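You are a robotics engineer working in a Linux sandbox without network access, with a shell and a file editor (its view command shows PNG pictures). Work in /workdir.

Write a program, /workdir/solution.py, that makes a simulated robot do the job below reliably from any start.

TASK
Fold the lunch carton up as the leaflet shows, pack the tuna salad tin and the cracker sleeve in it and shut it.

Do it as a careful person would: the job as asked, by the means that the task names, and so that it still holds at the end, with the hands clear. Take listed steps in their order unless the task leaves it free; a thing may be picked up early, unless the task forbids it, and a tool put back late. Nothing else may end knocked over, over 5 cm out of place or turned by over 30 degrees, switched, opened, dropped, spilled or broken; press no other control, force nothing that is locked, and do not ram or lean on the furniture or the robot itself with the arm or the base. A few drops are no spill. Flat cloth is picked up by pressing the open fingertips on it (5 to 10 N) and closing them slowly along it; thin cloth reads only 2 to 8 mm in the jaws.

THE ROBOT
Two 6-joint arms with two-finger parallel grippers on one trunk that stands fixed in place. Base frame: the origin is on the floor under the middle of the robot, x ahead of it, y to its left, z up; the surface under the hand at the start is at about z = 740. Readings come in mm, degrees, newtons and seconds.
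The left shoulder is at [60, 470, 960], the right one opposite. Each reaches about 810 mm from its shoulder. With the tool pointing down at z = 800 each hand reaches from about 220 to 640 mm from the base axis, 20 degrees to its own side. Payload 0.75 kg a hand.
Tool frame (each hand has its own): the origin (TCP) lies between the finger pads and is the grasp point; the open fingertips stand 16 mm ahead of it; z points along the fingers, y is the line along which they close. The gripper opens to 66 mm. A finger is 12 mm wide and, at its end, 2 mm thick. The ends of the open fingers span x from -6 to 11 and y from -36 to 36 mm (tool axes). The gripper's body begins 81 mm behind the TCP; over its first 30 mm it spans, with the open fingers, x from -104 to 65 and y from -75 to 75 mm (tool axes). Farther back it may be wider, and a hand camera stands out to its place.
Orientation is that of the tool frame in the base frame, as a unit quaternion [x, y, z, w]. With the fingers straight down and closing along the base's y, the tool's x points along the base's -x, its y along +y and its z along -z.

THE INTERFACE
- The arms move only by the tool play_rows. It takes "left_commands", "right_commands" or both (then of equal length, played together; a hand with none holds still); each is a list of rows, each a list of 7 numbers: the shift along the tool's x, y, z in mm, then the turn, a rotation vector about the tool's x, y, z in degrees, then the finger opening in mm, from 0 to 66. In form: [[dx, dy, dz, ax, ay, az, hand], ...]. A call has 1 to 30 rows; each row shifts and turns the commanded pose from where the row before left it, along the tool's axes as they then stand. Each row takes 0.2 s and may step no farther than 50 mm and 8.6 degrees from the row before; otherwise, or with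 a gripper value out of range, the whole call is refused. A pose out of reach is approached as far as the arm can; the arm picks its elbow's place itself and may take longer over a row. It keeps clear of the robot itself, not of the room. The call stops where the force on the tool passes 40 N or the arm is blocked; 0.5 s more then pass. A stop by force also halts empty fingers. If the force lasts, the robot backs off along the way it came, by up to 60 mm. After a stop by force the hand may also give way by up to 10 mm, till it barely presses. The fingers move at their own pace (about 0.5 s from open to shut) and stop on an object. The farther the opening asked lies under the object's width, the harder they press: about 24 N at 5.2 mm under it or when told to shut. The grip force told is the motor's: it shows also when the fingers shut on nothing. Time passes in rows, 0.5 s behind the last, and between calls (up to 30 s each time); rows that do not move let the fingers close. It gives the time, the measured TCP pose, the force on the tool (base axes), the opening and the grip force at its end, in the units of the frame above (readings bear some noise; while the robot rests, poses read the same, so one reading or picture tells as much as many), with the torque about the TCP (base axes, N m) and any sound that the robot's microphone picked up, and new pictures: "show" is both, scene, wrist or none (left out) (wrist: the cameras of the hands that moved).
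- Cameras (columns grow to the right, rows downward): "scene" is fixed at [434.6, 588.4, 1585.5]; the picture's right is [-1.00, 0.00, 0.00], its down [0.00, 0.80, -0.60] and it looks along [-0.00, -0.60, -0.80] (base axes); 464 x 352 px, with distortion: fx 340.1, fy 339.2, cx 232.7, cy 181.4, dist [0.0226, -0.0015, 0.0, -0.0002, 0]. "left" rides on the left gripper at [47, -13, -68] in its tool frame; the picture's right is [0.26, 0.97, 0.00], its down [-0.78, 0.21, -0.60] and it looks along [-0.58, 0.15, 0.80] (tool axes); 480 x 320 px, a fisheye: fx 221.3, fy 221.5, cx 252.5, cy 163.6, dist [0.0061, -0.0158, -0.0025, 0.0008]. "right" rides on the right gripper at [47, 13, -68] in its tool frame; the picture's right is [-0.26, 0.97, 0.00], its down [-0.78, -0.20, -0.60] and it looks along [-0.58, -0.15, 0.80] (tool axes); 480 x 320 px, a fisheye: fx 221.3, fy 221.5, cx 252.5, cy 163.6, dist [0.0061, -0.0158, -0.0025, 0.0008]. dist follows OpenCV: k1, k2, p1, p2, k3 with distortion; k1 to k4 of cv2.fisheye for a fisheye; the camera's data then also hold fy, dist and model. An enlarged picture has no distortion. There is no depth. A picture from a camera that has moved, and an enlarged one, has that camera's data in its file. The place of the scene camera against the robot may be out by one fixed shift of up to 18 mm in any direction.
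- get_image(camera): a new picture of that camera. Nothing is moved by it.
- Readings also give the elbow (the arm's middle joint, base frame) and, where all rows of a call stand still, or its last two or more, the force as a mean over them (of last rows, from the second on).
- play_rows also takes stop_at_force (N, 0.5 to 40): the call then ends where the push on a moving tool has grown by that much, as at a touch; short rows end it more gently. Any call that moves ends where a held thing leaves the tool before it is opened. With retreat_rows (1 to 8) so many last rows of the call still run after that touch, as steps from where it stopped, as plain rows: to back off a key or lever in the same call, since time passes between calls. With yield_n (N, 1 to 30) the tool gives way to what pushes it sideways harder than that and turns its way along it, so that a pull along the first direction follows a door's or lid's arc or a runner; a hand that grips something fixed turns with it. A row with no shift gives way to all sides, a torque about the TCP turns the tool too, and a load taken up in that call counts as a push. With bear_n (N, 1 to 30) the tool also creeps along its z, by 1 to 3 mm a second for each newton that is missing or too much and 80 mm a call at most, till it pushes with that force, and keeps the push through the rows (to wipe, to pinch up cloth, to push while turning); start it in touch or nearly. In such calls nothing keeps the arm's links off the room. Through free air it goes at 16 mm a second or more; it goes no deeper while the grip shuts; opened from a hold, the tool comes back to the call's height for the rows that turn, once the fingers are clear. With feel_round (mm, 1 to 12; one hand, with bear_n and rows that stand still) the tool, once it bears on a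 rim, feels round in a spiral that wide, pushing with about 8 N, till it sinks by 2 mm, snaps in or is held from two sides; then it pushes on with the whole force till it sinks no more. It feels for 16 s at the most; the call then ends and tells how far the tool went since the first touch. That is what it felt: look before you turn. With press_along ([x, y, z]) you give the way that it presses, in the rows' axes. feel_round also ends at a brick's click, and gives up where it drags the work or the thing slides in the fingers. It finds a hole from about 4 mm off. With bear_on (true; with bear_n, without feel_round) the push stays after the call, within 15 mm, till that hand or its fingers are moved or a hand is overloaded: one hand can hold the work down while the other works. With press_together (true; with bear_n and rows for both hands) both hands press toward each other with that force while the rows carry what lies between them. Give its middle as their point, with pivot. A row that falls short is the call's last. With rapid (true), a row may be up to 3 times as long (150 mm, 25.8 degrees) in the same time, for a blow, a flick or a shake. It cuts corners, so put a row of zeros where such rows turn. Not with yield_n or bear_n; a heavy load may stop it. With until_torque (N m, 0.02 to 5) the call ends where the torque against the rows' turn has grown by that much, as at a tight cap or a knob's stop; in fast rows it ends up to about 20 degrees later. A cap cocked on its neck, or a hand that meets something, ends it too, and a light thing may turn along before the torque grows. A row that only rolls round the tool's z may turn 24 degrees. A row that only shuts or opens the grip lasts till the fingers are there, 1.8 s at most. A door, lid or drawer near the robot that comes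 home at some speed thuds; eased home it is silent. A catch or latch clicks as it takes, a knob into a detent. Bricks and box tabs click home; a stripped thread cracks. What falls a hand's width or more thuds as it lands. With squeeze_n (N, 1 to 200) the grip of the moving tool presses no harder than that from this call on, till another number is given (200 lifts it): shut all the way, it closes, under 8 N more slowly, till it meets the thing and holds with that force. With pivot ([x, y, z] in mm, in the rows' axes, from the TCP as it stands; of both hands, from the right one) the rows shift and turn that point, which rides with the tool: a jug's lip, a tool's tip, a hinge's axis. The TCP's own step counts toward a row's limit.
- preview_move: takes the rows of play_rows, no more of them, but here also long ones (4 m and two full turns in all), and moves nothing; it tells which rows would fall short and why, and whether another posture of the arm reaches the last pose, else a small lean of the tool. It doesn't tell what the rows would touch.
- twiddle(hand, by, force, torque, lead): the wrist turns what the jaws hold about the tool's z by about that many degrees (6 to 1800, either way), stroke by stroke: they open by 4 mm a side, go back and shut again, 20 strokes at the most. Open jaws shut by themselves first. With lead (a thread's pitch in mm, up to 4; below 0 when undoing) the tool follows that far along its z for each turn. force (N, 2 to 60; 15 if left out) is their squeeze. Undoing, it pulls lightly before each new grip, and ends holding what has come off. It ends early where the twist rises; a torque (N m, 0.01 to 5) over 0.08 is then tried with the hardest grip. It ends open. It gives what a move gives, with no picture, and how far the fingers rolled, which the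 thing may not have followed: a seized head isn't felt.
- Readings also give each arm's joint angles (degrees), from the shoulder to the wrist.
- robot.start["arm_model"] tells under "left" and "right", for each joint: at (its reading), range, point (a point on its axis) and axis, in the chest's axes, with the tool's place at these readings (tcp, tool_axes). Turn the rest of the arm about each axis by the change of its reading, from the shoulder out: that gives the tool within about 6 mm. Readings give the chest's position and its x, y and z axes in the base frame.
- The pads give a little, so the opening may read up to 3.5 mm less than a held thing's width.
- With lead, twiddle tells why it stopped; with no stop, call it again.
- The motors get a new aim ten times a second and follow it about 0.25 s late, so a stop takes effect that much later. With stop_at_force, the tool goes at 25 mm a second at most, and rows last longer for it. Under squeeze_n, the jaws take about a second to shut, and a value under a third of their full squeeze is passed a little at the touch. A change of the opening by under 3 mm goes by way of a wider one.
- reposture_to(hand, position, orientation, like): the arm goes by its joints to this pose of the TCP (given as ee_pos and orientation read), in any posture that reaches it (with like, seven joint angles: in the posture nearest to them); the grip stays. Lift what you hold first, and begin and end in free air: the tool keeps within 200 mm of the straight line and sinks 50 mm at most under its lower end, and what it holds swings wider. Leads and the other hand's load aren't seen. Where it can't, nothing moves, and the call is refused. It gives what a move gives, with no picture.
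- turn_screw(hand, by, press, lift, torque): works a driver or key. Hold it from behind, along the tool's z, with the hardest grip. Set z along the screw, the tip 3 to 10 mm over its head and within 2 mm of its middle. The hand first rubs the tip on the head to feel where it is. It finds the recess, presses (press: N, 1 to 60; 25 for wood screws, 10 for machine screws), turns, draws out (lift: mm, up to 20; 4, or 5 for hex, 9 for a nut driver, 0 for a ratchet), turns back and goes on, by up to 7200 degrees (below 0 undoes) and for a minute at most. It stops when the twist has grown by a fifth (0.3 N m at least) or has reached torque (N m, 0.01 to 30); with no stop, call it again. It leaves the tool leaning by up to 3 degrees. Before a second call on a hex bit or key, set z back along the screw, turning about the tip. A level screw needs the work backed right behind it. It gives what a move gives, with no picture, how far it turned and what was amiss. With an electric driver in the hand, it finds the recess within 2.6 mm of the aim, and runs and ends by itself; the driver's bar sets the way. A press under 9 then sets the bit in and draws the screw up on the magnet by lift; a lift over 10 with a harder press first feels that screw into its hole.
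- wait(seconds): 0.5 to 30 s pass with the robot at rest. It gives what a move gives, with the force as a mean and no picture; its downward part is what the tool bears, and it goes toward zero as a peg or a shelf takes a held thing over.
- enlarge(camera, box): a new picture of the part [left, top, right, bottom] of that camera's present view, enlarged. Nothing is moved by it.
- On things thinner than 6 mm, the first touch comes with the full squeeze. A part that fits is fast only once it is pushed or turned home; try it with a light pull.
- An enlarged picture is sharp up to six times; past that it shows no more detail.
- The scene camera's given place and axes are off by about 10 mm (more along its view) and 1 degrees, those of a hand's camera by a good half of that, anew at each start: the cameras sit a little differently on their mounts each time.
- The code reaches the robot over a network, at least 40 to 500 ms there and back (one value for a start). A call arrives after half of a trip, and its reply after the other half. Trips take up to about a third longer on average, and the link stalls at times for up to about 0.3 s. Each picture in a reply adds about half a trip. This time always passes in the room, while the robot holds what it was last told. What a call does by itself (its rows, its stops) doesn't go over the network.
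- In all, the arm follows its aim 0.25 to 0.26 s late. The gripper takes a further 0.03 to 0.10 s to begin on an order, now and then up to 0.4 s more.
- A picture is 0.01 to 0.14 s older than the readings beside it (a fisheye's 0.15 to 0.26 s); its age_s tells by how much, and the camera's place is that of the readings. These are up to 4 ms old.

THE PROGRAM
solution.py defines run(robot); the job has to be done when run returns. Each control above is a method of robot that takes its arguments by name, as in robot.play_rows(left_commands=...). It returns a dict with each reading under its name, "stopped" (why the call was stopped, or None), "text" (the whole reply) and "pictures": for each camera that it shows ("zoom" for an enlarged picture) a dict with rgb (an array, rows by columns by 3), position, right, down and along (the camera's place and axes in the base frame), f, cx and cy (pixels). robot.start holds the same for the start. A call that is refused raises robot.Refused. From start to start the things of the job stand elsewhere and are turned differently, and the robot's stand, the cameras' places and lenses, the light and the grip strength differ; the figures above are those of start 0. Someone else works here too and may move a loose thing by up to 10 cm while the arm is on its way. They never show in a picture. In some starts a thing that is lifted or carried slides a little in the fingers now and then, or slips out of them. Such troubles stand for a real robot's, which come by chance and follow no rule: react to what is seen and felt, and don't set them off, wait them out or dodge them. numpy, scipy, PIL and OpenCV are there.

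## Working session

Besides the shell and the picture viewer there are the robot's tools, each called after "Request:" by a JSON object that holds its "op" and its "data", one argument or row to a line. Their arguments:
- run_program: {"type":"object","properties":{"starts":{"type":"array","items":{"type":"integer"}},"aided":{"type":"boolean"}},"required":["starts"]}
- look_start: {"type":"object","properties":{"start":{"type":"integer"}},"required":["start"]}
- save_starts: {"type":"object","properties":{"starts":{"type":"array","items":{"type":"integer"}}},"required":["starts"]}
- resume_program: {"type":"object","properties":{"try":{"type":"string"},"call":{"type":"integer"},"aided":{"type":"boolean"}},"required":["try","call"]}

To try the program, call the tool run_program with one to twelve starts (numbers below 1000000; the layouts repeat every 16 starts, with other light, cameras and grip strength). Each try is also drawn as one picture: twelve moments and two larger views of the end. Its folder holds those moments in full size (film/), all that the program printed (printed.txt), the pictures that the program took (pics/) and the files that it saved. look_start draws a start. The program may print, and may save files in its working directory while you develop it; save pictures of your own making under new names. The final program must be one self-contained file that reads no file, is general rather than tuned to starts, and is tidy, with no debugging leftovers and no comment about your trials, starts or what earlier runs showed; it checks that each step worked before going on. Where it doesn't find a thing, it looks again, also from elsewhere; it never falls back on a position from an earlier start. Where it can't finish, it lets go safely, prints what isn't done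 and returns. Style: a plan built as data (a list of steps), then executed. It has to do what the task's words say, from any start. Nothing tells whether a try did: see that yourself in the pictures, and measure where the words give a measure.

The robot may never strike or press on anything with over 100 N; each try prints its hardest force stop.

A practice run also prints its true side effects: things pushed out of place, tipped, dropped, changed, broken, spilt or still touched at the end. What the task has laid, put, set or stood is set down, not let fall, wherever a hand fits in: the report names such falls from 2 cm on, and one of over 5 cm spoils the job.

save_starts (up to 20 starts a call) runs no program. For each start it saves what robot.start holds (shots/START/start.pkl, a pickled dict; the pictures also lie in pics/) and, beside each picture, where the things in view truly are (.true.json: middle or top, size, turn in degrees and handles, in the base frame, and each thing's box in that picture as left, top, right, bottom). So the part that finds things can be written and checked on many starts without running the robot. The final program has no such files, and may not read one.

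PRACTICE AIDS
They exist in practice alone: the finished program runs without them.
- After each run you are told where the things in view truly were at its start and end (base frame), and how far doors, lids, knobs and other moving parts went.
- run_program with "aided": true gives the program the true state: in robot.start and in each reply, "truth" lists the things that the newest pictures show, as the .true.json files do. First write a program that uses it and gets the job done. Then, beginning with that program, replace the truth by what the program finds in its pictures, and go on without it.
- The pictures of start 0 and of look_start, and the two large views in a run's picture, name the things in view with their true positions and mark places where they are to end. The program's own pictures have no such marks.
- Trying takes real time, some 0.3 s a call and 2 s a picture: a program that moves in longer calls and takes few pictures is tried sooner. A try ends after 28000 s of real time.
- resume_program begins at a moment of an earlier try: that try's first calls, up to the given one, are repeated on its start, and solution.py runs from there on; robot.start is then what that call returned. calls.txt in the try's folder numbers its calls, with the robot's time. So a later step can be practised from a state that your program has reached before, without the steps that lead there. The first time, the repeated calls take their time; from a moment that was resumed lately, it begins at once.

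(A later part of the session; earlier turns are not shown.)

```bash
cd /workdir; cat s3.py dev0.py mk0.py; cat e.py; cat cal.txt
```

```text
class Hinge:
    """A crease: a point on it, the panel's way when flat and when square, and the way along it that the hand leans."""
    def __init__(self, point, flat, square, side, facing=1):
        self.point, self.flat, self.square, self.side, self.facing = point, flat, square, side, facing
    def out(self, angle):
        return np.cos(np.radians(angle)) * self.flat + np.sin(np.radians(angle)) * self.square
    def at(self, angle, radius, inward=0.0):
        return self.point + radius * self.out(angle) + inward * self.out(angle + 90)
    def pose(self, point, plane, lean, gap, finger=0, push=(0, 0, 0)):
        c, s = np.cos(np.radians(lean)), np.sin(np.radians(lean))
        z = -c * self.out(plane) - s * self.side
        x = self.facing * (c * self.side - s * self.out(plane))
        return Pose(point - finger * gap / 2 * self.out(plane + 90), np.c_[x, np.cross(z, x), z], gap, push)
def UV(a): return turn(Z,a.yaw)[:,0],turn(Z,a.yaw)[:,1]
def wall(a,h,e,v):
    U,V=UV(a);return Hinge(a.W(e*48.9,v*SIGN[h],1.45),e*U,Z,SIGN[h]*V)
def hold(a,h,p,o,gap=66,F=14):
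    q=a.P((*p,5),o,gap);a.choose_wrist(h,[q.but((0,0,80)),q]);a.go(h,q.but((0,0,80)),q.but((0,0,6)));a.go(h,q,q.but(push=(0,0,-F)),step=4);a.say(h,'hold');a.H=a.goal[h]
def braced(a,h,ps,step):
    o=OTHER[h];return a.move({h:ps,o:[a.H.but(push=a.H.push-p.push*[.8,.8,0]) for p in ps]},step=step)
def scoop(a,h,H,r,N=12,lean=47,top=75,follow=.6,plane=80):
    W=lambda th,rr,push=(0,0,0): H.pose(H.at(th,rr),plane+follow*th,lean,66,-1,push)
    z0=7*np.sin(np.radians(lean))-2
    p=W(0,r+7).but((0,0,z0))
    a.choose_wrist(h,[p.but((0,0,70))]+[W(t,r) for t in (0,25,50,75)]);a.go(h,p.but((0,0,70)),p.but((0,0,12)));a.settle(h);a.go(h,p,p.but(push=(0,0,-5)),step=3);a.say(h,'touch')
    dz=a.miss(h)[2]+z0
    at=lambda th,lift=4: W(th,r).but(dz*H.out(90+follow*th),push=lift*H.out(th+90)-N*H.out(th))
    braced(a,h,[at(0,-3)]*3,6);a.say(h,'push')
    braced(a,h,[at(t) for t in np.linspace(5,top,8)],8);a.say(h,top)
    braced(a,h,[W(top-30,r+25)],10);a.cam(h,'rel')
def overpose(H,th,r,lean,f=0,edge=62,plane=80):
    pt=H.at(th,edge,-1.5)-(edge-r)*H.out(max(plane,th))
    return H.pose(pt,plane,lean,66,-1,f*H.out(th+90))
def park(a,h): return a.P((0,SIGN[h]*230,150),(-90*SIGN[h],30,0),66)
def ear(a,h,e,th):
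    W=wall(a,h,e,80);return Hinge(W.at(th,38),W.side,W.out(th+90),W.out(th))
def earpose(a,h,e,th,al,off=-5,f=0):
    E=ear(a,h,e,th);az=np.interp(al,[0,90],[-100,-58] if e>0 else [-75,-90])
    return Pose(E.at(al,30,off),turn(Z,a.yaw)@aim(az*SIGN[h],48,0),0,f*E.out(al+90))
def clamp(a,h,th=84,v=30,lean=30,F=16):
    G=wall(a,h,-1,v);t0=a.ang['F'];g=lambda t,gap,f=0: G.pose(G.at(t,43),t,lean,gap,push=-f*G.out(t))
    p=g(t0,40);a.choose_wrist(h,[p.back(70),p]);a.go(h,p.back(70));a.go(h,p,step=20);a.settle(h);a.go(h,g(t0,0));a.go(h,g(th,0),g(th,0,F),step=5);a.H=a.goal[h];a.say(h,'clamp')
def unclamp(a,h):
    a.go(h,a.goal[h].but());a.go(h,a.goal[h].but(gap=40));a.go(h,a.goal[h].back(80))
def foldear(a,h,e,top=140):
    th=a.ang['FB'[e>0]];U,V=UV(a);V=V*SIGN[h];n=h[0]+'fb'[e>0]+'e';a0=a.ang.get(n,0)
    ps=[earpose(a,h,e,th,al,f=1.5) for al in np.linspace(a0,top,11)];p=earpose(a,h,e,th,a0,-16)
    a.choose_wrist(h,[p.back(60)]+ps);a.go(h,p.but(70*V+70*Z),p.but(40*V+10*Z),p,step=25)
    a.go(h,*ps,step=8);a.say(h,n);a.cam(h,'over')
    a.go(h,*[earpose(a,h,e,th,al) for al in np.linspace(top-15,75,4)],step=10);a.go(h,a.goal[h].back(70));a.cam(h,'rel')
def flap(a,h,u,v,z=1.45):
    U,V=UV(a);return Hinge(a.W(u,v*SIGN[h],z),SIGN[h]*V,Z,-U)
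def raise_side(a,h):
    o=OTHER[h];s=h[0];H=a.H;U,V=UV(a)
    O=flap(a,h,-15,83.3)
    g=lambda t: O.pose(O.at(t,56,-1.5),np.interp(t,[20,90],[32,58]),12,66,-1)
    p=g(20);a.choose_wrist(h,[p.back(100)]+[g(t) for t in range(20,91,14)])
    q=p.but(95*O.flat+12*Z);a.go(h,q.but(70*Z),q)
    a.go(o,H.but(),H.but(55*Z+6*U),step=10);c,y=a.c,a.yaw;a.cam(h,'lifted');a.c,a.yaw=c,y
    a.go(h,p.but(30*O.flat),p,step=12)
    a.move({h:[g(22)],o:[H.but(),H]},step=6);a.cam(h,'down')
    a.go(h,*[g(t) for t in np.linspace(30,88,6)],step=10);a.cam(h,'up')
    a.go(h,*[g(t) for t in np.linspace(75,35,4)],step=12);a.go(h,g(35).back(100));a.cam(h,'rel')
def lidh(a,h,v=0,B=None):
    W=wall(a,h,1,v);B=a.ang['B'] if B is None else B;return Hinge(W.at(B,63.5),W.out(B),W.out(B+90),W.side)
def wingh(a,h,l=55):
    L=lidh(a,h,72);t=a.ang.get('L',0);return Hinge(L.at(t,l),L.side,L.out(t+90),L.out(t))
def slide(a,o,c,yaw=0):
    R=turn(Z,yaw-a.yaw);c=np.array([*c,740.]);H=a.H
    a.H=Pose(c+R@(H.tip-a.c),R@H.axes,0,H.push);a.go(o,H.but(),a.H.but(),a.H,step=10);a.c,a.yaw=c,yaw
def pinchpose(H,al,lean=20,r=40,f=0):
    up=H.at(al,r,-1.5);tau=np.interp(al,[0,90,170],[32,22,3])
    gap=(up-H.point)@H.out(90-tau)+3
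    return H.pose(up,-tau,lean,np.clip(gap,0,66),1,f*H.out(al+90))
def foldwing(a,h):
    H=wingh(a,h,48);n=h[0]+'lw';a0=a.ang.get(n,0)
    p=pinchpose(H,a0-14);a.choose_wrist(h,[p.but(60*H.flat)]+[pinchpose(H,x) for x in range(0,181,20)])
    a.go(h,p.but(60*H.flat),p,step=25)
    for al in (45,90,130,175):
        a.go(h,*[pinchpose(H,x,f=np.interp(x,[90,150],[4,0])) for x in (al-28,al-14,al)],step=6);a.say(h,al);a.cam(h)
    a.go(h,a.goal[h].but(gap=0));a.say(h,'pinch');a.cam(h)
    a.go(h,pinchpose(H,110).but(gap=66));a.go(h,a.goal[h].but(70*H.flat));a.cam(h,'rel')
def front(a,over=157):
    h='left';P=a.P
    a.move({'left':[P((-60,180,120),(-90,45,0),66)],'right':[P((0,-40,120),(110,35,0),0)]})
    hold(a,'right',(30,22),(122,45,30),0,22)
    H=wall(a,h,-1,50)
    for k in range(3):
        if a.ang['F']<18: scoop(a,h,H,62.2)
    H=wall(a,h,-1,40);t0=a.ang['F'];p=overpose(H,t0,48,40)
    a.go(h,p.but(8*H.flat+25*Z),p.but(8*H.flat),p,step=12)
    a.go(h,*[overpose(H,t,48,40,3) for t in np.linspace(t0+10,over,10)],step=10);a.say(h,'over');a.cam(h);a.robot.wait(seconds=20);a.cam(h)
    a.go(h,*[overpose(H,t,48,40,0) for t in np.linspace(140,70,5)],step=15);a.go(h,a.goal[h].back(60));a.cam(h,'rel')
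    o='right';a.move({h:[park(a,h)],o:[a.goal[o].but(20*Z),a.goal[o].but((0,-40,110))]})
def backpose(a,h,t,r=176,tilt=55):
    B=wall(a,h,1,46);return Pose(B.at(t,r,np.interp(t,[30,90,135],[-26,-12,-4])),turn(Z,a.yaw)@aim(-80*SIGN[h],tilt,0),0)
def back(a,over=160):
    h='left';o='right';U,V=UV(a);clamp(a,o,a.ang['F'],30,50,0);slide(a,o,(385,0));H=a.H;G=wall(a,o,-1,30);U,V=UV(a);F=a.ang['F']
    up=G.pose(G.at(F-42,43)+35*Z,F-42,50,0)
    b=lambda *k: backpose(a,h,*k);p=b(15)
    a.choose_wrist(h,[p.but(60*V+50*Z),p]+[b(t) for t in (50,80,110)]+[b(135,176,25),b(160,52,25)])
    a.go(h,p.but(70*V+50*Z),p.but(60*V));a.go(o,up,step=8);c,y=a.c,a.yaw;a.look('up');print(a.T['lunch carton']);a.c,a.yaw=c,y
    a.go(h,p,step=15);a.go(o,H,step=8);unclamp(a,o);a.look('dn');a.c,a.yaw=c,y
    a.go(o,park(a,o).but(gap=0));hold(a,o,(10,-136),(90,45,0),0,22);a.look()
    a.go(h,*[b(t) for t in np.linspace(25,125,11)],step=18);a.look()
    a.go(h,b(135,176,25),b(138,110,25),b(142,52,25),step=15);a.cam(h)
    a.go(h,b(150,52,25),b(over,52,25).but(push=-3*Z),step=3);a.say(h,'over');a.look();a.robot.wait(seconds=20);a.cam(h)
    a.go(h,b(140,52,25),b(135,176,25),b(125,176,55),b(100),b(75),step=20);a.go(h,a.goal[h].but(100*V),park(a,h));a.look()
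    a.go(o,a.goal[o].but(20*Z),park(a,o))
def rollpose(a,h,ph,u=-5):
    S=flap(a,h,u,83.3,64.5);S.facing=-1;tau=np.interp(ph,[0,90,160,180],[55,42,5,-8]);r=np.interp(ph,[0,90,155,170,180],[28,37,47,43,38])
    up=S.at(90+min(ph,90),6.7)+r*S.out(90+ph)-1.5*S.out(180+ph)
    gap=(2-(up-S.point)@S.flat)/np.cos(np.radians(tau))
    return S.pose(up,90-tau,15,max(gap,56 if ph<90 else 15.5),1)
def risepose(a,h,o0,k):
    O=flap(a,h,-5,83.3);O.facing=-1
    return O.pose(O.at(o0+k*(90-o0),108-12*k,-20+18*k),35,15,20+36*k,1)
def packposes(a,h,c,yaw,v,w):
    az=(yaw+90*SIGN[h]+90)%180-90-90*SIGN[h];U,V=UV(a)
    return (Pose(c+7*Z+14*turn(Z,az)[:,0],aim(az,24,180),66),
      Pose(a.W(16,v,2.9+7+w/2*np.sin(np.radians(20))),turn(U,-20*SIGN[h])@aim(a.yaw,24,180),0))
def roll(a,h):
    s=h[0];o0=a.ang[s+'ow']
    p=risepose(a,h,o0,0);a.choose_wrist(h,[p]+[rollpose(a,h,x) for x in range(0,181,20)])
    a.go(h,p.back(50));a.go(h,p,step=20)
    a.go(h,*[risepose(a,h,o0,k) for k in (.25,.5,.75,1)],step=8);a.heard=''
    for ph in (45,90,120,155,180):
        ps=[rollpose(a,h,x) for x in (ph-20,ph-10,ph)]
        if not a.go(h,*ps,step=4): a.move({h:ps[-1:],OTHER[h]:[a.H]},step=4)
        if ph>150: a.say(h,ph);a.cam(h)
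    p=rollpose(a,h,180)
    for k in range(3):
        a.go(h,p.but(7*Z),step=3);a.go(h,p.but(7*Z,0),squeeze_n=5);a.go(h,p.but(-10*Z,0),step=2);a.cam(h,'dn');a.go(h,p.but(gap=20))
        if 'click' in a.heard: break
    a.go(h,p.but(gap=40),squeeze_n=200);a.go(h,a.goal[h].back(70));a.cam(h,'rel')
def side(a,h):
    raise_side(a,h);roll(a,h)
def away(a,o): a.go(o,a.P((-50,SIGN[o]*200,130),(-90*SIGN[o],40,0),0))
def pack(a,h,name,v):
    t=a.T[name];c=np.array([*t['centre'][:2],740.]);w=t['size'][1]
    p,q=packposes(a,h,c,t['yaw'],v,w)
    a.choose_wrist(h,[p.but(80*Z),p,q.but(90*Z),q]);U,V=UV(a)
    a.go(h,p.but(80*Z),p.but(25*Z));a.settle(h);a.cam(h);print(a.T[name]['centre'],c);a.go(h,p,step=10);a.go(h,p.but(gap=0));a.say(h,'grip')
    a.go(h,p.but(100*Z,0),q.but(90*Z-20*U+200*SIGN[h]*V),q.but(90*Z-20*U),q.but(70*Z));a.settle(h);a.cam(h);a.go(h,q.but(15*Z),step=15);a.settle(h);a.go(h,q,q.but(push=(0,0,-2)),step=4);a.say(h,'down')
    a.go(h,q.but(gap=w+6));a.cam(h);a.go(h,q.back(110,w+6),step=15);a.cam(h);away(a,h);print(a.C(np.array(a.T[name]['centre'])),a.T[name]['yaw'],a.T[name]['tilt'])

np.set_printoptions(precision=1,suppress=True,linewidth=200)
CAL=__CAL__
def proj(c,P):
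    d=np.array(P,float)-c['position']; x,y,z=d@c['right'],d@c['down'],d@c['along']
    return c['cx']+c['f']*x/z,c['cy']+c['f']*y/z
SH={'front wall':'F','back wall':'B','lid':'L','tuck flap':'T'}
def short(n):
    n=n.replace('lunch carton ','');return SH.get(n) or ''.join(w[0] for w in n.split())
class Fixed:
    def __init__(s,st): s.c={h:np.array(CAL[st,h]) for h in HANDS}
    def tool(s,h,q):
        t,R=forward(h,q+s.c[h][:6])[:2];return t+s.c[h][12:],R
    def joints_for(s,h,t,R,r):
        q=inverse(h,t-s.c[h][12:],R,r);return None if q is None else q-s.c[h][:6]
class Dev(Arms):
    def __init__(s,robot,st=0):
        super().__init__(robot,Fixed(st));s.T={};s.ang={};s.note(robot.start)
        if 'scene' not in robot.start.get('pictures',{}): s.note(robot.get_image(camera='scene'))
    def note(s,r):
        if 'scene' in r.get('pictures',{}): s.sc=r['pictures']['scene']
        T={t['name']:t for t in r.get('truth',[])};s.T.update(T)
        for n,t in T.items():
            if 'now' in t: s.ang[short(n)]=t['now']
        M={'front wall':(-48.9,0),'back wall':(48.9,0),'left outer wall':(0,83.3),'right outer wall':(0,-83.3)}
        a=[complex(*v) for k,v in M.items() if 'lunch carton '+k in T];b=[complex(*T['lunch carton '+k]['pivot'][:2]) for k in M if 'lunch carton '+k in T]
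        if 'lunch carton' in T:
            t=T['lunch carton'];a+=[30,-30];b+=[complex(*t['centre'][:2])+k*np.exp(1j*np.radians(t['yaw']+90)) for k in (30,-30)]
            if hasattr(s,'yaw') and abs((t['yaw']+90-s.yaw+180)%360-180)>90: b[-2:]=b[-2:][::-1]
        if len(a)>1:
            a=np.array(a);b=np.array(b);w=((b-b.mean())*(a-a.mean()).conj()).sum();w/=abs(w);o=b.mean()-w*a.mean()
            s.c=np.array([o.real,o.imag,740]);s.yaw=np.degrees(np.angle(w))
        return r
    def W(s,u,v,z): return s.c+turn(Z,s.yaw)@[u,v,z]
    def C(s,p): return (p-s.c)@turn(Z,s.yaw)
    def P(s,p,o,gap=0,f=0,push=(0,0,0)):
        R=turn(Z,s.yaw)@(aim(*o) if np.ndim(o)==1 else o)
        return Pose(s.W(*p)-R[:,1]*f*gap/2,R,gap,turn(Z,s.yaw)@push)
    def play(s,rows,**o):
        ok=super().play(rows,**o)
        extra=[l for l in s.reply['text'].split('\n') if not l.startswith(('time','left_','right_','chest')) and 'joints allow' not in l and 'stops so' not in l]
        if extra: print('  TEXT',extra)
        return ok
    def say(s,h,tag=''):
        print(h[0],tag,'t',s.reply['time'],'at',s.C(s.pose(h).tip),'miss',s.miss(h),'F',s.force(h),'g',s.reply[h+'_finger_gap'])
    def look(s,tag='',at=(20,0,40),w=75):
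        x,y=proj(s.sc,s.W(*at));s.tell(s.note(s.robot.enlarge(camera='scene',box=[x-w,y-w*.76,x+w,y+w*.76])),tag)
    def cam(s,h,tag=''): s.tell(s.note(s.robot.get_image(camera=h)),tag)
    def tell(s,r,tag):
        print('  LOOK',tag,s.c[:2],round(s.yaw,1),s.T['lunch carton']['tilt'],' '.join(sorted(f"{short(t['name'])}={t['now']:.0f}" for t in r.get('truth',[]) if 'now' in t and abs(t['now'])>.6)))
    def zoom(s,h,at,w=40):
        c=s.note(s.robot.get_image(camera=h))['pictures'][h];k=s.model.c[h];t,R=s.model.tool(h,s.joints(h));t0,R0=pose_of(s.reply,h)
        d=R0@((s.W(*at)-t)@R-k[6:9])+t0-c['position'];x,y,z=d@c['right'],d@c['down'],d@c['along'];r=np.hypot(x,y);th=np.arctan2(r,z)
        x,y=c['cx']+c['f']*th*x/r,c['cy']+c['f']*th*y/r;print('zoom',x,y)
        s.tell(s.note(s.robot.enlarge(camera=h,box=[max(x-w,0),max(y-w*.7,0),min(x+w,479),min(y+w*.7,319)])),'')
import sys
s=open('src/a_geom.py').read()+open('src/d_motion.py').read()+open('dev0.py').read().replace('__CAL__',open('cal.txt').read())+''.join(open(f).read() for f in sys.argv[1:])
open('solution.py','w').write(s)
def trial(a,h,v,r,N,lean,plane):
    H=wall(a,h,-1,v);H.facing=-1 if lean<10 else 1
    W=lambda th,rr,push=(0,0,0): H.pose(H.at(th,rr),plane+.5*th,lean,66,-1,push)
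    z0=7*np.sin(np.radians(lean))-2
    p=W(0,r+7).but((0,0,z0))
    a.choose_wrist(h,[p.but((0,0,40))]+[W(t,r) for t in (0,25)]);a.go(h,p.but((0,0,40)),p.but((0,0,12)));a.settle(h);a.go(h,p,p.but(push=(0,0,-5)),step=3)
    dz=a.miss(h)[2]+z0
    at=lambda th,lift=2: W(th,r).but(dz*H.out(90+.5*th),push=lift*H.out(th+90)-N*H.out(th))
    braced(a,h,[at(0,-2)]*3,6);o=[];m=a.miss(h);z=a.pose(h).tip[2]
    for k in range(3):
        braced(a,h,[at(5),at(10)],8);a.note(a.robot.get_image(camera=h));o.append('%.1f/%.1f'%(a.pose(h).tip[2]-z+2.8,r*np.sin(np.radians(a.ang['F']))))
        braced(a,h,[at(4,0)],8)
    a.move({h:[W(10,r+15)],'right':[a.H]});a.note(a.robot.get_image(camera=h));o.append(a.ang['F']);a.go(h,W(25,r),W(0,r-12).but(8*Z,push=-4*Z),W(25,r),step=8);a.note(a.robot.get_image(camera=h))
    print(v,N,lean,plane,'dz %.1f'%dz,m,o,a.ang['F'],a.c[:2])
def run(robot):
    a=Dev(robot);P=a.P;h='left'
    a.move({'left':[P((-60,180,120),(-90,45,0),66)],'right':[P((0,-40,120),(110,35,0),0)]})
    hold(a,'right',(30,22),(122,45,30),0,22)
    for k in ((40,62.2,12,47,80),(40,62.2,12,47,80),(40,62.2,7,47,80),(40,62.2,18,47,80),(40,62.2,12,25,80),(40,62.2,7,25,80),(40,62.2,12,40,70),(40,62.2,12,47,86)): trial(a,h,*k)
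{(0, 'left'): [0.41, -0.2, -0.21, -1.54, 1.44, 1.28, -5.95, -6.52, -7.14, 0.13, -0.33, 0.18, 3.67, 0.86, -2.03], (0, 'right'): [0.22, -0.19, -0.03, -0.53, 1.9, -1.75, 2.0, -5.47, 2.04, 0.17, -0.38, -0.03, 5.76, 2.87, -3.36], (1, 'left'): [0.93, -0.52, -0.11, -3.58, 1.46, 1.41, 1.3, -1.25, -0.7, 0.37, -0.14, 0.1, 3.9, 3.02, -2.87], (1, 'right'): [0.13, 0.04, 0.01, -1.12, 0.13, 0.57, -0.02, 1.36, -6.15, 0.36, -0.02, 0.03, -0.77, 3.78, -1.36], (7, 'left'): [0.73, -0.24, 0.52, -2.1, -2.4, 3.56, 0.04, 0.57, 1.62, 0.12, 0.2, 0.23, -6.27, -0.87, -0.14], (7, 'right'): [-0.41, -0.17, 0.3, 0.86, -0.53, -1.25, 4.62, 3.46, -9.83, -0.67, 0.01, -0.09, -1.23, 1.6, -1.28]}
```

```bash
cd /workdir; ls v pics start0/pics runs | head -150; cat geo.py; cat g1.py; cat tools.py; cat mont.py
```

```text
pics:

runs:
002_start1
003_start1
004_start1
005_start1
006_start0
007_start0
008_start0
009_start0
010_start0
011_start0
011_start1
011_start7
012_start0
013_start0
014_start0
015_start0
016_start0
016_start1
017_start0
018_start0
019_start0
020_start0
021_start0
022_start0
023_start0
024_start0
025_start0
026_start0
027_start0
028_start0
029_start0
030_start0
031_start0
032_start0
033_start0
034_start0
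035_start0
036_start0
037_start0
038_start0
039_start0
040_start0
041_start0
042_start0
043_start0
044_start0
045_start0
046_start0
047_start0

start0/pics:
000_left.json
000_left.png
000_right.json
000_right.png
000_scene.json
000_scene.png

v:
all.png
m.png
s0.png
exec(open('src/a_geom.py').read());exec(open('src/b_carton.py').read());exec(open('src/d_motion.py').read())
from scipy.spatial import cKDTree
from scipy.ndimage import distance_transform_edt as edt
np.set_printoptions(precision=1,suppress=True,linewidth=200)
DIST=[edt(BLANK!=k+1)/2 for k in range(len(NAMES))]
def loft(secs,st=2.):
    secs=np.array(secs,float);P=[]
    ds=np.linspace(secs[0,0],secs[-1,0],int((secs[-1,0]-secs[0,0])/st)+1)
    for d in ds:
        x0,x1,y0,y1=[np.interp(d,secs[:,0],secs[:,i]) for i in range(1,5)]
        xs=np.linspace(x0,x1,int((x1-x0)/st)+2);ys=np.linspace(y0,y1,int((y1-y0)/st)+2)
        P+=[(x-2,y,-d) for x in xs for y in ys if x in(x0,x1) or y in(y0,y1) or d in(ds[0],ds[-1])]
    return np.array(P)
FING=loft([(0,-3,7,0,2),(45,-20,15,2.5,22),(55,-27,20,3,27),(65,-32,25,3.7,27),(75,-25,24,4,27),(92,-20,20,4,27)])
RAIL=loft([(92,-26,26,-75,75),(120,-26,26,-75,75)],4);BODY=loft([(120,-30,30,-35,35),(230,-30,30,-35,35)],6)
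HOUS=np.r_[loft([(110,-112,-60,-22,22),(155,-112,-60,-22,22)],4),loft([(125,-60,-30,-10,10),(150,-60,-30,-10,10)],4)]
CAM=loft([(84,42,65,-12,12),(112,42,65,-12,12)],4)
def parts(h,p):
    f=FING+[0,p.gap/2,0];t=f[:,2]>-8
    D={'tip+':f[t],'tip-':f[t]*[1,-1,1],'f+':f[~t],'f-':f[~t]*[1,-1,1],'rail':RAIL,'body':BODY,'hous':HOUS,'cam':CAM-[0,13*SIGN[h],0]}
    return {k:v@p.axes.T+p.tip for k,v in D.items()}
SHORT=dict(F='front',B='back',L='lid',T='tuck',**{s[0]+k:s+' '+n for s in HANDS for k,n in dict(fe='front ear',be='back ear',ow='outer',wt='top',iw='inner',lw='wing').items()})
def angs(**k):
    a=np.zeros(len(NAMES))
    for n,v in k.items(): a[NAMES.index(SHORT[n])]=v
    return a
class A:
    c=np.array([370,0,740.]);yaw=0
    def W(s,u,v,z): return s.c+turn(Z,s.yaw)@[u,v,z]
    def P(s,p,o,gap=0,f=0,push=(0,0,0)):
        R=turn(Z,s.yaw)@(aim(*o) if np.ndim(o)==1 else o)
        return Pose(s.W(*p)-R[:,1]*f*gap/2,R,gap,turn(Z,s.yaw)@push)
a=A()
def check(poses,lim=6,tag='',**k):
    R,S=panel_frames(angs(**k),turn(Z,a.yaw),a.c);out=[];PP={h:parts(h,p) for h,p in poses.items()};inv={v:k for k,v in SHORT.items()}
    for h,p in poses.items():
        q=inverse(h,p.tip-p.axes@FINGERTIP,p.axes);out.append(h[0].upper()+(' UNREACH' if q is None else str(q[2:].round().astype(int).tolist())))
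        for n,P in PP[h].items():
            if P[:,2].min()-740<lim: out.append(f'{n}/table {P[:,2].min()-740:.0f}')
            ds=np.hypot(np.maximum(P[:,0]-150,0),np.maximum(P[:,2]-890,0)).min()
            if ds<45: out.append(f'{n}/stand {ds:.0f}')
            for j in range(len(NAMES)):
                L=(P-S[j])@R[j];d=np.hypot(DIST[j][blank_cells(L)],np.maximum(abs(L[:,2]-1.45)-1.45,0)).min()
                if d<lim and not (abs(R[j][2,2])>.999 and abs(S[j][2]-740)<1): out.append(f'{n}/{inv.get(NAMES[j])} {d:.0f}')
    if len(poses)>1:
        T=cKDTree(np.vstack(list(PP['right'].values())));d,n=min((T.query(P[::3])[0].min(),n) for n,P in PP['left'].items());out.append(f'hands {n} {d:.0f}')
    print(tag,', '.join(out))
def draw(frames):
    rows=[]
    for poses,k in frames:
        R,S=panel_frames(angs(**k),turn(Z,a.yaw),a.c);ims=[]
        for A_,B_ in (((0,-1,0),(0,0,-1)),((1,0,0),(0,0,-1)),((0,-1,0),(-1,0,0))):
            im=np.full((330,460,3),255,np.uint8);M=np.array([A_,B_]).T;o=[230,310 if B_[2] else 200]
            px=lambda P:np.rint((P-a.c)@M*1.1+o).astype(np.int32)
            for h,p in poses.items():
                for P in parts(h,p).values(): cv2.polylines(im,[cv2.convexHull(px(P))],True,(200,0,0) if h=='left' else (0,140,0))
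            for j,pn in enumerate(PANELS.values()): cv2.polylines(im,[px(np.c_[np.array(pn[3]),np.full(len(pn[3]),1.45)]@R[j].T+S[j])],True,(0,0,220))
            ims.append(im)
        rows.append(np.hstack(ims))
    cv2.imwrite('v/m.png',np.vstack(rows))
def track(h,ps):
    for r in (-90,90):
        o=[]
        for p in ps:
            q=inverse(h,p.tip-p.axes@FINGERTIP,p.axes,r)
            if q is None: o.append('X');continue
            r=q[3];o.append('/'.join('%.0f'%x for x in q[3:]))
        print('  ',' '.join(o))
exec(open('geo.py').read());exec(open('s3.py').read())
a.c=np.array([350,0,740.]);a.ang=dict(B=90,F=89,L=0);h='left'
ho=a.P((10,-136,5),(90,45,0),0)
for k in ((15,),(60,),(100,),(125,),(135,176,25),(138,110,25),(142,52,25),(160,52,25)): check({h:backpose(a,h,*k),'right':ho},4,tag=k,B=k[0],F=90,lbe=-40*(k[0]>150),rbe=-40*(k[0]>150))
G=wall(a,'right',-1,30);cl=G.pose(G.at(89,43),89,30,3)
check({'right':G.pose(G.at(48,43)+35*Z,48,30,0)})
k=dict(B=90,F=89,lfe=90,lbe=90,rfe=70,rbe=70,low=90)
ps=[risepose(a,h,44,x) for x in (0,.5,1)]+[rollpose(a,h,x) for x in (45,90,120,155,180)];track(h,ps)
for ph in (45,90,120,155,180): check({h:rollpose(a,h,ph),'right':cl},tag=ph,lwt=min(ph,90),liw=max(ph-90,0),**k)
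k.update(rfe=90,rbe=90,row=90,lwt=90,rwt=90,liw=90,riw=90)
for yaw in (-53,-90,-124):
    p,q=packposes(a,h,np.array([400,330,740.]),yaw,-33,52);track(h,[p,q])
check({h:q.but(gap=58)},12,**k)
import numpy as np,cv2,json
from scipy.spatial.transform import Rotation as Rot
def loadpic(p):
    c={k:(np.array(v,float) if isinstance(v,list) else v) for k,v in json.load(open(p+'.json')).items()}
    c['rgb']=cv2.imread(p+'.png')[...,::-1].copy(); return c
def proj(c,P):
    d=np.asarray(P,float)-c['position']; x,y,z=d@c['right'],d@c['down'],d@c['along']
    fy=c.get('fy',c['f'])
    if c.get('model')=='fisheye':
        r=np.hypot(x,y)+1e-9;t=np.arctan2(r,z);k=c['dist'];t=t*(1+k[0]*t**2+k[1]*t**4+k[2]*t**6+k[3]*t**8); return np.stack([c['cx']+c['f']*t*x/r,c['cy']+fy*t*y/r],-1)
    x,y=x/z,y/z
    if 'dist' in c:
        k=c['dist'];r2=x*x+y*y;s=1+k[0]*r2+k[1]*r2*r2+k[4]*r2**3
        x,y=x*s+2*k[2]*x*y+k[3]*(r2+2*x*x),y*s+k[2]*(r2+2*y*y)+2*k[3]*x*y
    return np.stack([c['cx']+c['f']*x,c['cy']+fy*y],-1)
def rect(c,O,A,B,ar,br,s,grid=10):
    a=np.arange(ar[0],ar[1],1/s);b=np.arange(br[0],br[1],1/s)
    P=np.array(O)+a[None,:,None]*np.array(A)+b[:,None,None]*np.array(B)
    m=proj(c,P).astype(np.float32)
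    im=cv2.remap(c['rgb'][...,::-1].copy(),m[...,0],m[...,1],cv2.INTER_CUBIC)
    if grid:
        ov=im.copy()
        for x in range(-1000,1000,grid):
            if ar[0]<=x<ar[1]: cv2.line(ov,(int((x-ar[0])*s),0),(int((x-ar[0])*s),5000),(255,0,0) if x%50==0 else (0,200,0),1)
            if br[0]<=x<br[1]: cv2.line(ov,(0,int((x-br[0])*s)),(5000,int((x-br[0])*s)),(255,0,0) if x%50==0 else (0,200,0),1)
        im=cv2.addWeighted(im,.65,ov,.35,0)
        for x in range(-1000,1000,50):
            if ar[0]<=x<ar[1]: cv2.putText(im,str(x),(int((x-ar[0])*s),12),0,.45,(0,0,255),1)
            if br[0]<=x<br[1]: cv2.putText(im,str(x),(0,int((x-br[0])*s)),0,.45,(0,0,255),1)
    return im
import sys,cv2,numpy as np,glob,os
def mont(files,out,cols=3,scale=1.0):
    ims=[cv2.imread(f) for f in files]
    H=max(i.shape[0] for i in ims);W=max(i.shape[1] for i in ims)
    rows=(len(ims)+cols-1)//cols
    M=np.zeros((rows*H,cols*W,3),np.uint8)
    for k,(f,i) in enumerate(zip(files,ims)):
        i=i.copy();cv2.putText(i,os.path.basename(f)[:-4],(3,14),0,0.5,(0,255,0),1)
        M[k//cols*H:k//cols*H+i.shape[0],k%cols*W:k%cols*W+i.shape[1]]=i
    if scale!=1: M=cv2.resize(M,None,fx=scale,fy=scale,interpolation=cv2.INTER_CUBIC if scale>1 else cv2.INTER_AREA)
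    cv2.imwrite(out,M)
if __name__=='__main__':
    mont(sys.argv[3:],'v/m.png',int(sys.argv[1]),float(sys.argv[2]))
```

View /workdir/start0/pics/000_scene.png

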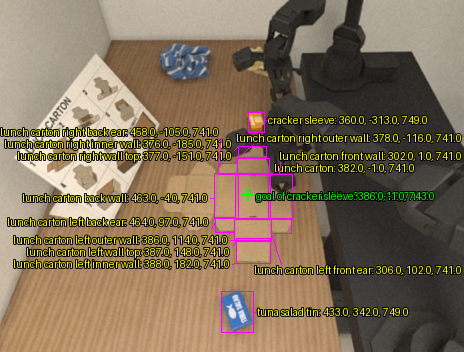

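```bash
cd /workdir; python3 -c "
import json,glob
for t in json.load(open(glob.glob('shots/0/pics/*scene.true.json')[0])): print(json.dumps({k:v for k,v in t.items() if k!='box'}))
"; cat runs/045_start0/calls.txt | cut -c1-100 | head -50; ls runs/045_start0 runs/045_start0/film
```

```text
1 0.8 s reposture_to
2 1.7 s reposture_to
3 7.5 s play_rows
4 9.7 s play_rows
5 11.0 s play_rows
6 16.8 s play_rows
7 17.7 s play_rows
8 18.5 s play_rows
9 20.4 s play_rows
10 21.9 s play_rows
11 26.2 s play_rows
12 27.9 s play_rows
13 28.0 s get_image
14 30.6 s play_rows
15 31.4 s play_rows
16 32.4 s play_rows
17 33.3 s play_rows
18 35.1 s play_rows
19 36.6 s play_rows
20 41.0 s play_rows
21 42.6 s play_rows
22 42.8 s get_image
23 45.2 s play_rows
24 49.9 s play_rows
25 50.1 s get_image
26 70.8 s wait
27 71.0 s get_image
28 72.9 s play_rows
29 74.0 s play_rows
30 74.1 s get_image
31 76.5 s play_rows
32 81.0 s play_rows
33 82.5 s play_rows
34 83.4 s play_rows
35 84.3 s play_rows
36 85.1 s play_rows
37 86.5 s play_rows
38 87.5 s play_rows
39 89.0 s play_rows
40 95.7 s play_rows
41 96.8 s play_rows
42 100.3 s play_rows
43 100.4 s enlarge
44 102.2 s play_rows
45 105.7 s play_rows
46 106.5 s play_rows
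47 107.6 s play_rows
48 108.8 s play_rows
49 109.0 s enlarge
50 111.3 s play_rows
runs/045_start0:
calls.txt
film
film.png
pics
printed.txt
solution.py

runs/045_start0/film:
00_0s.png
01_7s.png
02_22s.png
03_28s.png
04_41s.png
05_50s.png
06_76s.png
07_83s.png
08_96s.png
09_102s.png
10_114s.png
11_115s.pngTraceback (most recent call last):
  File "<string>", line 3, in <module>
    for t in json.load(open(glob.glob('shots/0/pics/*scene.true.json')[0])): print(json.dumps({k:v for k,v in t.items() if k!='box'}))
                                                                                                              ^^^^^^^
AttributeError: 'str' object has no attribute 'items'
```

```bash
cd /workdir; ls runs/002_start1/pics runs/003_start1/pics runs/004_start1/pics runs/005_start1/pics | head -80; cat vis0.py
```

```text
runs/002_start1/pics:
000_left.json
000_left.png
000_right.json
000_right.png
000_scene.json
000_scene.png
001_zoom.json
001_zoom.png
002_zoom.json
002_zoom.png
003_right.json
003_right.png
003_scene.json
003_scene.png
004_zoom.json
004_zoom.png

runs/003_start1/pics:
000_left.json
000_left.png
000_right.json
000_right.png
000_scene.json
000_scene.png
002_right.json
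002_right.png
002_scene.json
002_scene.png
003_zoom.json
003_zoom.png
004_zoom.json
004_zoom.png
005_zoom.json
005_zoom.png
006_zoom.json
006_zoom.png
007_zoom.json
007_zoom.png
008_zoom.json
008_zoom.png
009_zoom.json
009_zoom.png
010_right.json
010_right.png
010_scene.json
010_scene.png
011_zoom.json
011_zoom.png
012_left.json
012_left.png
012_scene.json
012_scene.png
013_zoom.json
013_zoom.png

runs/004_start1/pics:
000_left.json
000_left.png
000_right.json
000_right.png
000_scene.json
000_scene.png
001_right.json
001_right.png
001_scene.json
001_scene.png
002_zoom.json
002_zoom.png
003_zoom.json
003_zoom.png
004_zoom.json
004_zoom.png
005_zoom.json
005_zoom.png
006_zoom.json
006_zoom.png
007_zoom.json
007_zoom.png
008_zoom.json
exec(open('src/a_geom.py').read())
HALF=1.45
def mirror(p): return p+[(u,-v) for u,v in p[::-1]]
def panels():
    P={'floor':(None,(0,0),Y,mirror([(-48.9,83.3),(48.9,83.3)])),
       'front':('floor',(-48.9,0),Y,mirror([(-100.5,0.01),(-102,5.3),(-105.7,9.1),(-111,10.5),(-111,80),(-48.9,80)])),
       'back':('floor',(48.9,0),-Y,mirror([(48.9,80),(112.4,80)])),
       'lid':('back',(112.4,0),-Y,mirror([(112.4,72),(206.4,72)])),
       'tuck':('lid',(206.4,0),-Y,mirror([(206.4,68),(241,68),(249.4,66.3),(256.6,61.6),(261.3,54.4),(263,46)]))}
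    for n,s in SIGN.items():
        ear=[(52,80),(52,120),(56,124),(94,124),(108.5,99),(110,80)]
        for k,(par,v,o) in {'front ear':('front',80,[(-u,v) for u,v in ear]),'back ear':('back',80,ear),
          'outer':('floor',83.3,[(-48.9,83.3),(-50,88),(-50,146.4),(50,146.4),(50,88),(48.9,83.3)]),
          'top':(n+' outer',146.4,[(-46,146.4),(-46,153.1),(46,153.1),(46,146.4)]),
          'inner':(n+' top',153.1,[(-46,153.1),(-44,212),(-11,212),(-9,215),(9,215),(11,212),(44,212),(46,153.1)]),
          'wing':('lid',72,[(115,72),(117,84),(124,97),(137,112),(154.5,125),(181,125),(200,72)])}.items():
            P[n+' '+k]=(par,(0,s*v),s*X,[(u,s*w) for u,w in o])
    return P
P=panels()
from tools import proj
lab=np.zeros((1000,900),np.uint8)
for i,(n,p) in enumerate(P.items()): cv2.fillPoly(lab,[np.round((np.array(p[3])+[150,250])*2).astype(np.int32)],i+1)
S=[];SEG=[]
def addseg(n,a,b,nn):
    L=np.linalg.norm(b-a);t=(b-a)/L
    if L<7: return
    for s in np.linspace(2.5,L-2.5,max(int(L/4),1)):
        q=a+t*s;o=np.round((q+nn*1.1+[150,250])*2).astype(int)
        if n=='slot' or lab[o[1],o[0]]==0: S.append([*q,*t,*nn,len(SEG)])
    SEG.append((n,a,b))
for n,p in P.items():
    o=np.array(p[3],float);sg=np.sign(cv2.contourArea(o.astype(np.float32),True))
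    for a,b in zip(o,np.roll(o,-1,0)):
        t=unit(b-a);addseg(n,a,b,sg*np.array([t[1],-t[0]]))
for s in (1,-1):
    addseg('slot',np.array([-10.5,74.5*s]),np.array([10.5,74.5*s]),np.array([0,s]));addseg('slot',np.array([-10.5,79.5*s]),np.array([10.5,79.5*s]),np.array([0,-s]))
S=np.array(S)
def pert(c,x,piv):
    R=turn(x[3:6],1);d=dict(c);d['position']=piv+R@(c['position']-piv)+x[:3]
    for k in('right','down','along'): d[k]=R@c[k]
    return d
def samp(im,xy):
    sh=xy.shape[:-1];m=xy.reshape(sh[0],-1,2).astype(np.float32)
    return cv2.remap(im,m[...,0],m[...,1],cv2.INTER_LINEAR).reshape(*sh,-1)
def fit(c,pos,yaw,piv,x=None):
    Rc=turn(Z,yaw);z0=np.zeros((len(S),1))
    Pw=np.c_[S[:,:2],z0+2*HALF]@Rc.T+[*pos,740];T=np.c_[S[:,2:4],z0]@Rc.T;N=np.c_[S[:,4:6],z0]@Rc.T
    rgb=c['rgb'].astype(np.float32);L=np.log(cv2.GaussianBlur(rgb,(0,0),.7)+12)
    dark=cv2.dilate(cv2.morphologyEx(((rgb[...,0]-rgb[...,2]<22)&(rgb[...,0]<110)).astype(np.uint8),cv2.MORPH_OPEN,np.ones((6,6))),np.ones((7,7)))
    ok=cv2.erode(np.pad(1-dark,1),np.ones((5,5)))[1:-1,1:-1].astype(np.float32)
    F=L[...,1]*3-L[...,0]*2
    gx=cv2.Sobel(F,cv2.CV_32F,1,0)/8*ok;gy=cv2.Sobel(F,cv2.CV_32F,0,1)/8*ok;G=np.dstack([gx,gy])
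    def geo(x):
        cc=pert(c,x,piv);p=proj(cc,Pw);t=unit(proj(cc,Pw+T)-p);n=np.c_[t[:,1],-t[:,0]];k=((proj(cc,Pw+N)-p)*n).sum(1);n*=np.sign(k)[:,None];return p,t,n,abs(k)
    def refine(x,sigs):
        for sig in sigs:
            p,t,n,k=geo(x);r=np.arange(-3*sig-1,3*sig+1.1,.5 if sig<3 else 1)
            g=sum(-(samp(G,p[:,None]+r[None,:,None]*n[:,None]+a*t[:,None])*n[:,None]).sum(-1) for a in(-1.5,0,1.5))/3
            g=np.maximum(g,0);lk=(g/.02)**(2 if sig>1.6 else 3)
            if sig>1.6: lk=lk/(1+lk/9)
            w=lk*np.exp(-r**2/2/sig**2);W=w.sum(1)*(r[1]-r[0]);d=(w*r).sum(1)/(w.sum(1)+1e-9);wt=W/(W+3)
            J=np.stack([((proj(pert(c,x+e*.05,piv),Pw)-p)*n).sum(1)/.05 for e in np.eye(6)],1)
            pr=np.diag(1/np.array([12,12,12,3,3,3.])**2)*sig**2*2
            dx=np.zeros(6)
            for _ in range(3):
                w2=wt/(1+((d-J@dx)/sig*2)**2)
                dx=np.linalg.solve(J.T@(J*w2[:,None])+pr,J.T@(w2*d)-pr@x)
            x=x+dx*(1.4 if sig>1.6 else 1)
        return x,w2.sum(),samp(ok,p[:,None]).sum(),(d-J@dx)/k,w2,J,k
    rng=np.random.default_rng(0);C=[]
    Gb=cv2.GaussianBlur(G/(np.linalg.norm(G,axis=-1,keepdims=True)+.03),(0,0),2.5)
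    p,t,n,k=geo(np.zeros(6));J2=np.stack([(proj(pert(c,e*.05,piv),Pw)-p)/.05 for e in np.eye(6)],0)
    xs=rng.normal(size=(4000,6))*[8,8,8,2.5,2.5,2.5]*(1 if c.get('model')=='fisheye' else [1.5,1.5,1.5,.3,.3,.4])
    sc=-(samp(Gb,p[None,::3]+np.einsum('ab,bcd->acd',xs,J2[:,::3]))*n[None,::3]).sum((1,2))
    best=max((refine(xs[i],[5,4,4,3,3,2,2,1.5]) for i in np.argsort(-sc)[:5]),key=lambda r:r[1])
    return refine(best[0],[3,2,2,1.5,1.5,1.2,1.2,1.2]),Pw
```

```bash
cd /workdir; python3 -c "
import json,glob
d=json.load(open(glob.glob('shots/0/pics/*scene.true.json')[0]))
print(d.keys())
for k,v in d.items():
  if isinstance(v,list):
    for t in v: print(json.dumps({k:v for k,v in t.items() if k!='box'}))
  else: print(v)
" | cut -c1-520; cat runs/045_start0/printed.txt | cut -c1-200
```

```text
dict_keys(['time_s', 'things'])
0.0
{"name": "lunch carton", "centre": [382.0, -1.0, 741.0], "size": [166.0, 98.0, 3.0], "yaw": -92.0, "tilt": 0, "foot_top_z": [740.0, 743.0]}
{"name": "tuna salad tin", "centre": [433.0, 342.0, 749.0], "size": [82.0, 52.0, 18.0], "yaw": -69.0, "tilt": 0, "foot_top_z": [740.0, 758.0]}
{"name": "lunch carton inside", "top": [386.0, -1.0, 743.0], "size": [122.0, 71.0], "yaw": -92.0}
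{"name": "cracker sleeve", "centre": [360.0, -313.0, 749.0], "size": [80.0, 48.0, 18.0], "yaw": -81.0, "tilt": 0, "foot_top_z": [740.0, 758.0]}
{"name": "lunch carton left front ear", "centre": [306.0, 102.0, 741.0], "handles": [[311.0, 118.0, 741.0]], "moves": "turns", "axis": [1.0, -0.03, 0.0], "pivot": [303.0, 81.0, 741.0], "now": -0.0, "shut_open": [90.0, 0.0]}
{"name": "lunch carton left outer wall", "centre": [386.0, 114.0, 741.0], "moves": "turns", "axis": [1.0, -0.03, 0.0], "pivot": [385.0, 82.0, 741.0], "now": -0.0, "shut_open": [90.0, 0.0]}
{"name": "lunch carton left wall top", "centre": [387.0, 148.0, 741.0], "moves": "turns", "axis": [1.0, -0.03, 0.0], "pivot": [387.0, 145.0, 741.0], "now": -0.0, "shut_open": [90.0, 0.0]}
{"name": "lunch carton left inner wall", "centre": [388.0, 182.0, 741.0], "handles": [[389.0, 206.0, 741.0]], "moves": "turns", "axis": [1.0, -0.03, 0.0], "pivot": [387.0, 152.0, 741.0], "now": -0.0, "shut_open": [90.0, 0.0]}
{"name": "lunch carton right wall top", "centre": [377.0, -151.0, 741.0], "moves": "turns", "axis": [-1.0, 0.03, 0.0], "pivot": [377.0, -148.0, 741.0], "now": -0.0, "shut_open": [90.0, 0.0]}
{"name": "lunch carton right front ear", "centre": [300.0, -100.0, 741.0], "handles": [[303.0, -116.0, 741.0]], "moves": "turns", "axis": [-1.0, 0.03, 0.0], "pivot": [298.0, -79.0, 741.0], "now": -0.0, "shut_open": [90.0, 0.0]}
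{"name": "lunch carton right inner wall", "centre": [376.0, -185.0, 741.0], "handles": [[375.0, -208.0, 741.0]], "moves": "turns", "axis": [-1.0, 0.03, 0.0], "pivot": [377.0, -154.0, 741.0], "now": -0.0, "shut_open": [90.0, 0.0]}
{"name": "lunch carton right outer wall", "centre": [378.0, -116.0, 741.0], "moves": "turns", "axis": [-1.0, 0.03, 0.0], "pivot": [379.0, -85.0, 741.0], "now": -0.0, "shut_open": [90.0, 0.0]}
{"name": "lunch carton front wall", "centre": [302.0, 1.0, 741.0], "moves": "turns", "axis": [0.03, 1.0, 0.0], "pivot": [333.0, 0.0, 741.0], "now": 0.0, "shut_open": [90.0, 0.0]}
{"name": "lunch carton left back ear", "centre": [464.0, 97.0, 741.0], "handles": [[461.0, 113.0, 741.0]], "moves": "turns", "axis": [1.0, -0.03, 0.0], "pivot": [466.0, 76.0, 741.0], "now": 0.0, "shut_open": [90.0, 0.0]}
{"name": "lunch carton right back ear", "centre": [458.0, -105.0, 741.0], "handles": [[454.0, -121.0, 741.0]], "moves": "turns", "axis": [-1.0, 0.03, 0.0], "pivot": [461.0, -84.0, 741.0], "now": 0.0, "shut_open": [90.0, 0.0]}
{"name": "lunch carton back wall", "centre": [463.0, -4.0, 741.0], "moves": "turns", "axis": [-0.03, -1.0, 0.0], "pivot": [431.0, -3.0, 741.0], "now": -0.0, "shut_open": [90.0, 0.0]}
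r hold t 11.0 at [32.2 21.2  5.1] miss [ 2.1 -0.8  0.1] F [-4.4 -3.4 23.3] g 0.0
l touch t 20.4 at [-84.9  49.7  10. ] miss [ 0.7 -0.3 -0.3] F [-2.   5.2 11.2] g 66.0
l push t 21.9 at [-77.8  52.3   9.4] miss [ 0.9  2.3 -0.6] F [-14.1   6.2   7.4] g 66.0
l 75 t 26.2 at [-21.4  61.4  33.4] miss [ 15.   10.9 -11.1] F [-5.1  2.7  3. ] g 66.0
  LOOK rel [386.8  -1.8] -3.1 0 F=1
l touch t 35.1 at [-91.3  49.2   9.6] miss [ 0.1  0.6 -0.7] F [-2.1  7.2 12.5] g 66.0
l push t 36.6 at [-78.9  50.6   9.6] miss [5.5 1.6 0. ] F [-11.9   3.    9.8] g 66.0
l 75 t 41.0 at [-47.7  50.9  39.6] miss [-5.5  1.6 -4.7] F [-13.6   6.   11.6] g 66.0
  LOOK rel [388.2  -1.7] -3.9 0 F=28
l over t 49.9 at [16.7 27.8 36. ] miss [-11.3 -11.4   8.7] F [-12.5   6.3  15.8] g 66.0
  LOOK  [388.2  -1.7] -3.9 0 F=144 lfe=-19 rfe=-19
  LOOK  [389.   -1.8] -4.1 0 F=147 lfe=-29 rfe=-29
  LOOK rel [389.   -1.8] -4.1 0 F=88 lfe=-13 rfe=-13
r clamp t 87.5 at [-50.5 -30.2  46.8] miss [-0.1 -0.2  2.4] F [1.1 2.  0.4] g 2.5
  LOOK up [385.8  -6.9] 0.1 8 F=55 lfe=-13 rbe=1 rfe=-13 row=1 rwt=1
{'name': 'lunch carton', 'centre': [386.0, -7.0, 779.0], 'size': [166.0, 98.0, 3.0], 'yaw': -90.0, 'tilt': 8, 'foot_top_z': [768.0, 789.0]}
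  LOOK dn [383. -10.] -4.8 0 F=88 rbe=1 rfe=-13 rlw=1 rwt=1
r hold t 114.9 at [  10.1 -134.5    5.6] miss [0.1 1.5 0.6] F [-3.7 -7.8 29.5] g 0.0
  LOOK  [383. -10.] -4.8 0 F=88 rbe=1 rfe=-13 rlw=1 rwt=1
Traceback (most recent call last):
  File "solution.py", line 466, in run
    a=Dev(robot);front(a);back(a)
                          ~~~~^^^
  File "solution.py", line 424, in back
    a.go(h,*[b(t) for t in np.linspace(25,125,11)],step=18);a.look()
    ~~~~^^^^^^^^^^^^^^^^^^^^^^^^^^^^^^^^^^^^^^^^^^^^^^^^^^^
  File "solution.py", line 248, in go
    return self.move({hand: poses}, **options)
           ~~~~~~~~~^^^^^^^^^^^^^^^^^^^^^^^^^^
  File "solution.py", line 236, in move
    count = max(self.row_count(hand, end, step) for hand, end in ends.items())
  File "solution.py", line 236, in <genexpr>
    count = max(self.row_count(hand, end, step) for hand, end in ends.items())
                ~~~~~~~~~~~~~~^^^^^^^^^^^^^^^^^
  File "solution.py", line 195, in row_count
    swing = abs(self.solve(hand, end) - self.aimed[hand]).max()
                ~~~~~~~~~~^^^^^^^^^^^
  File "solution.py", line 164, in solve
    raise Trouble(f"the {hand} hand can't reach {pose.tip.round()}")
<run_path>.Trouble: the left hand can't reach [605.  18. 792.]
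```

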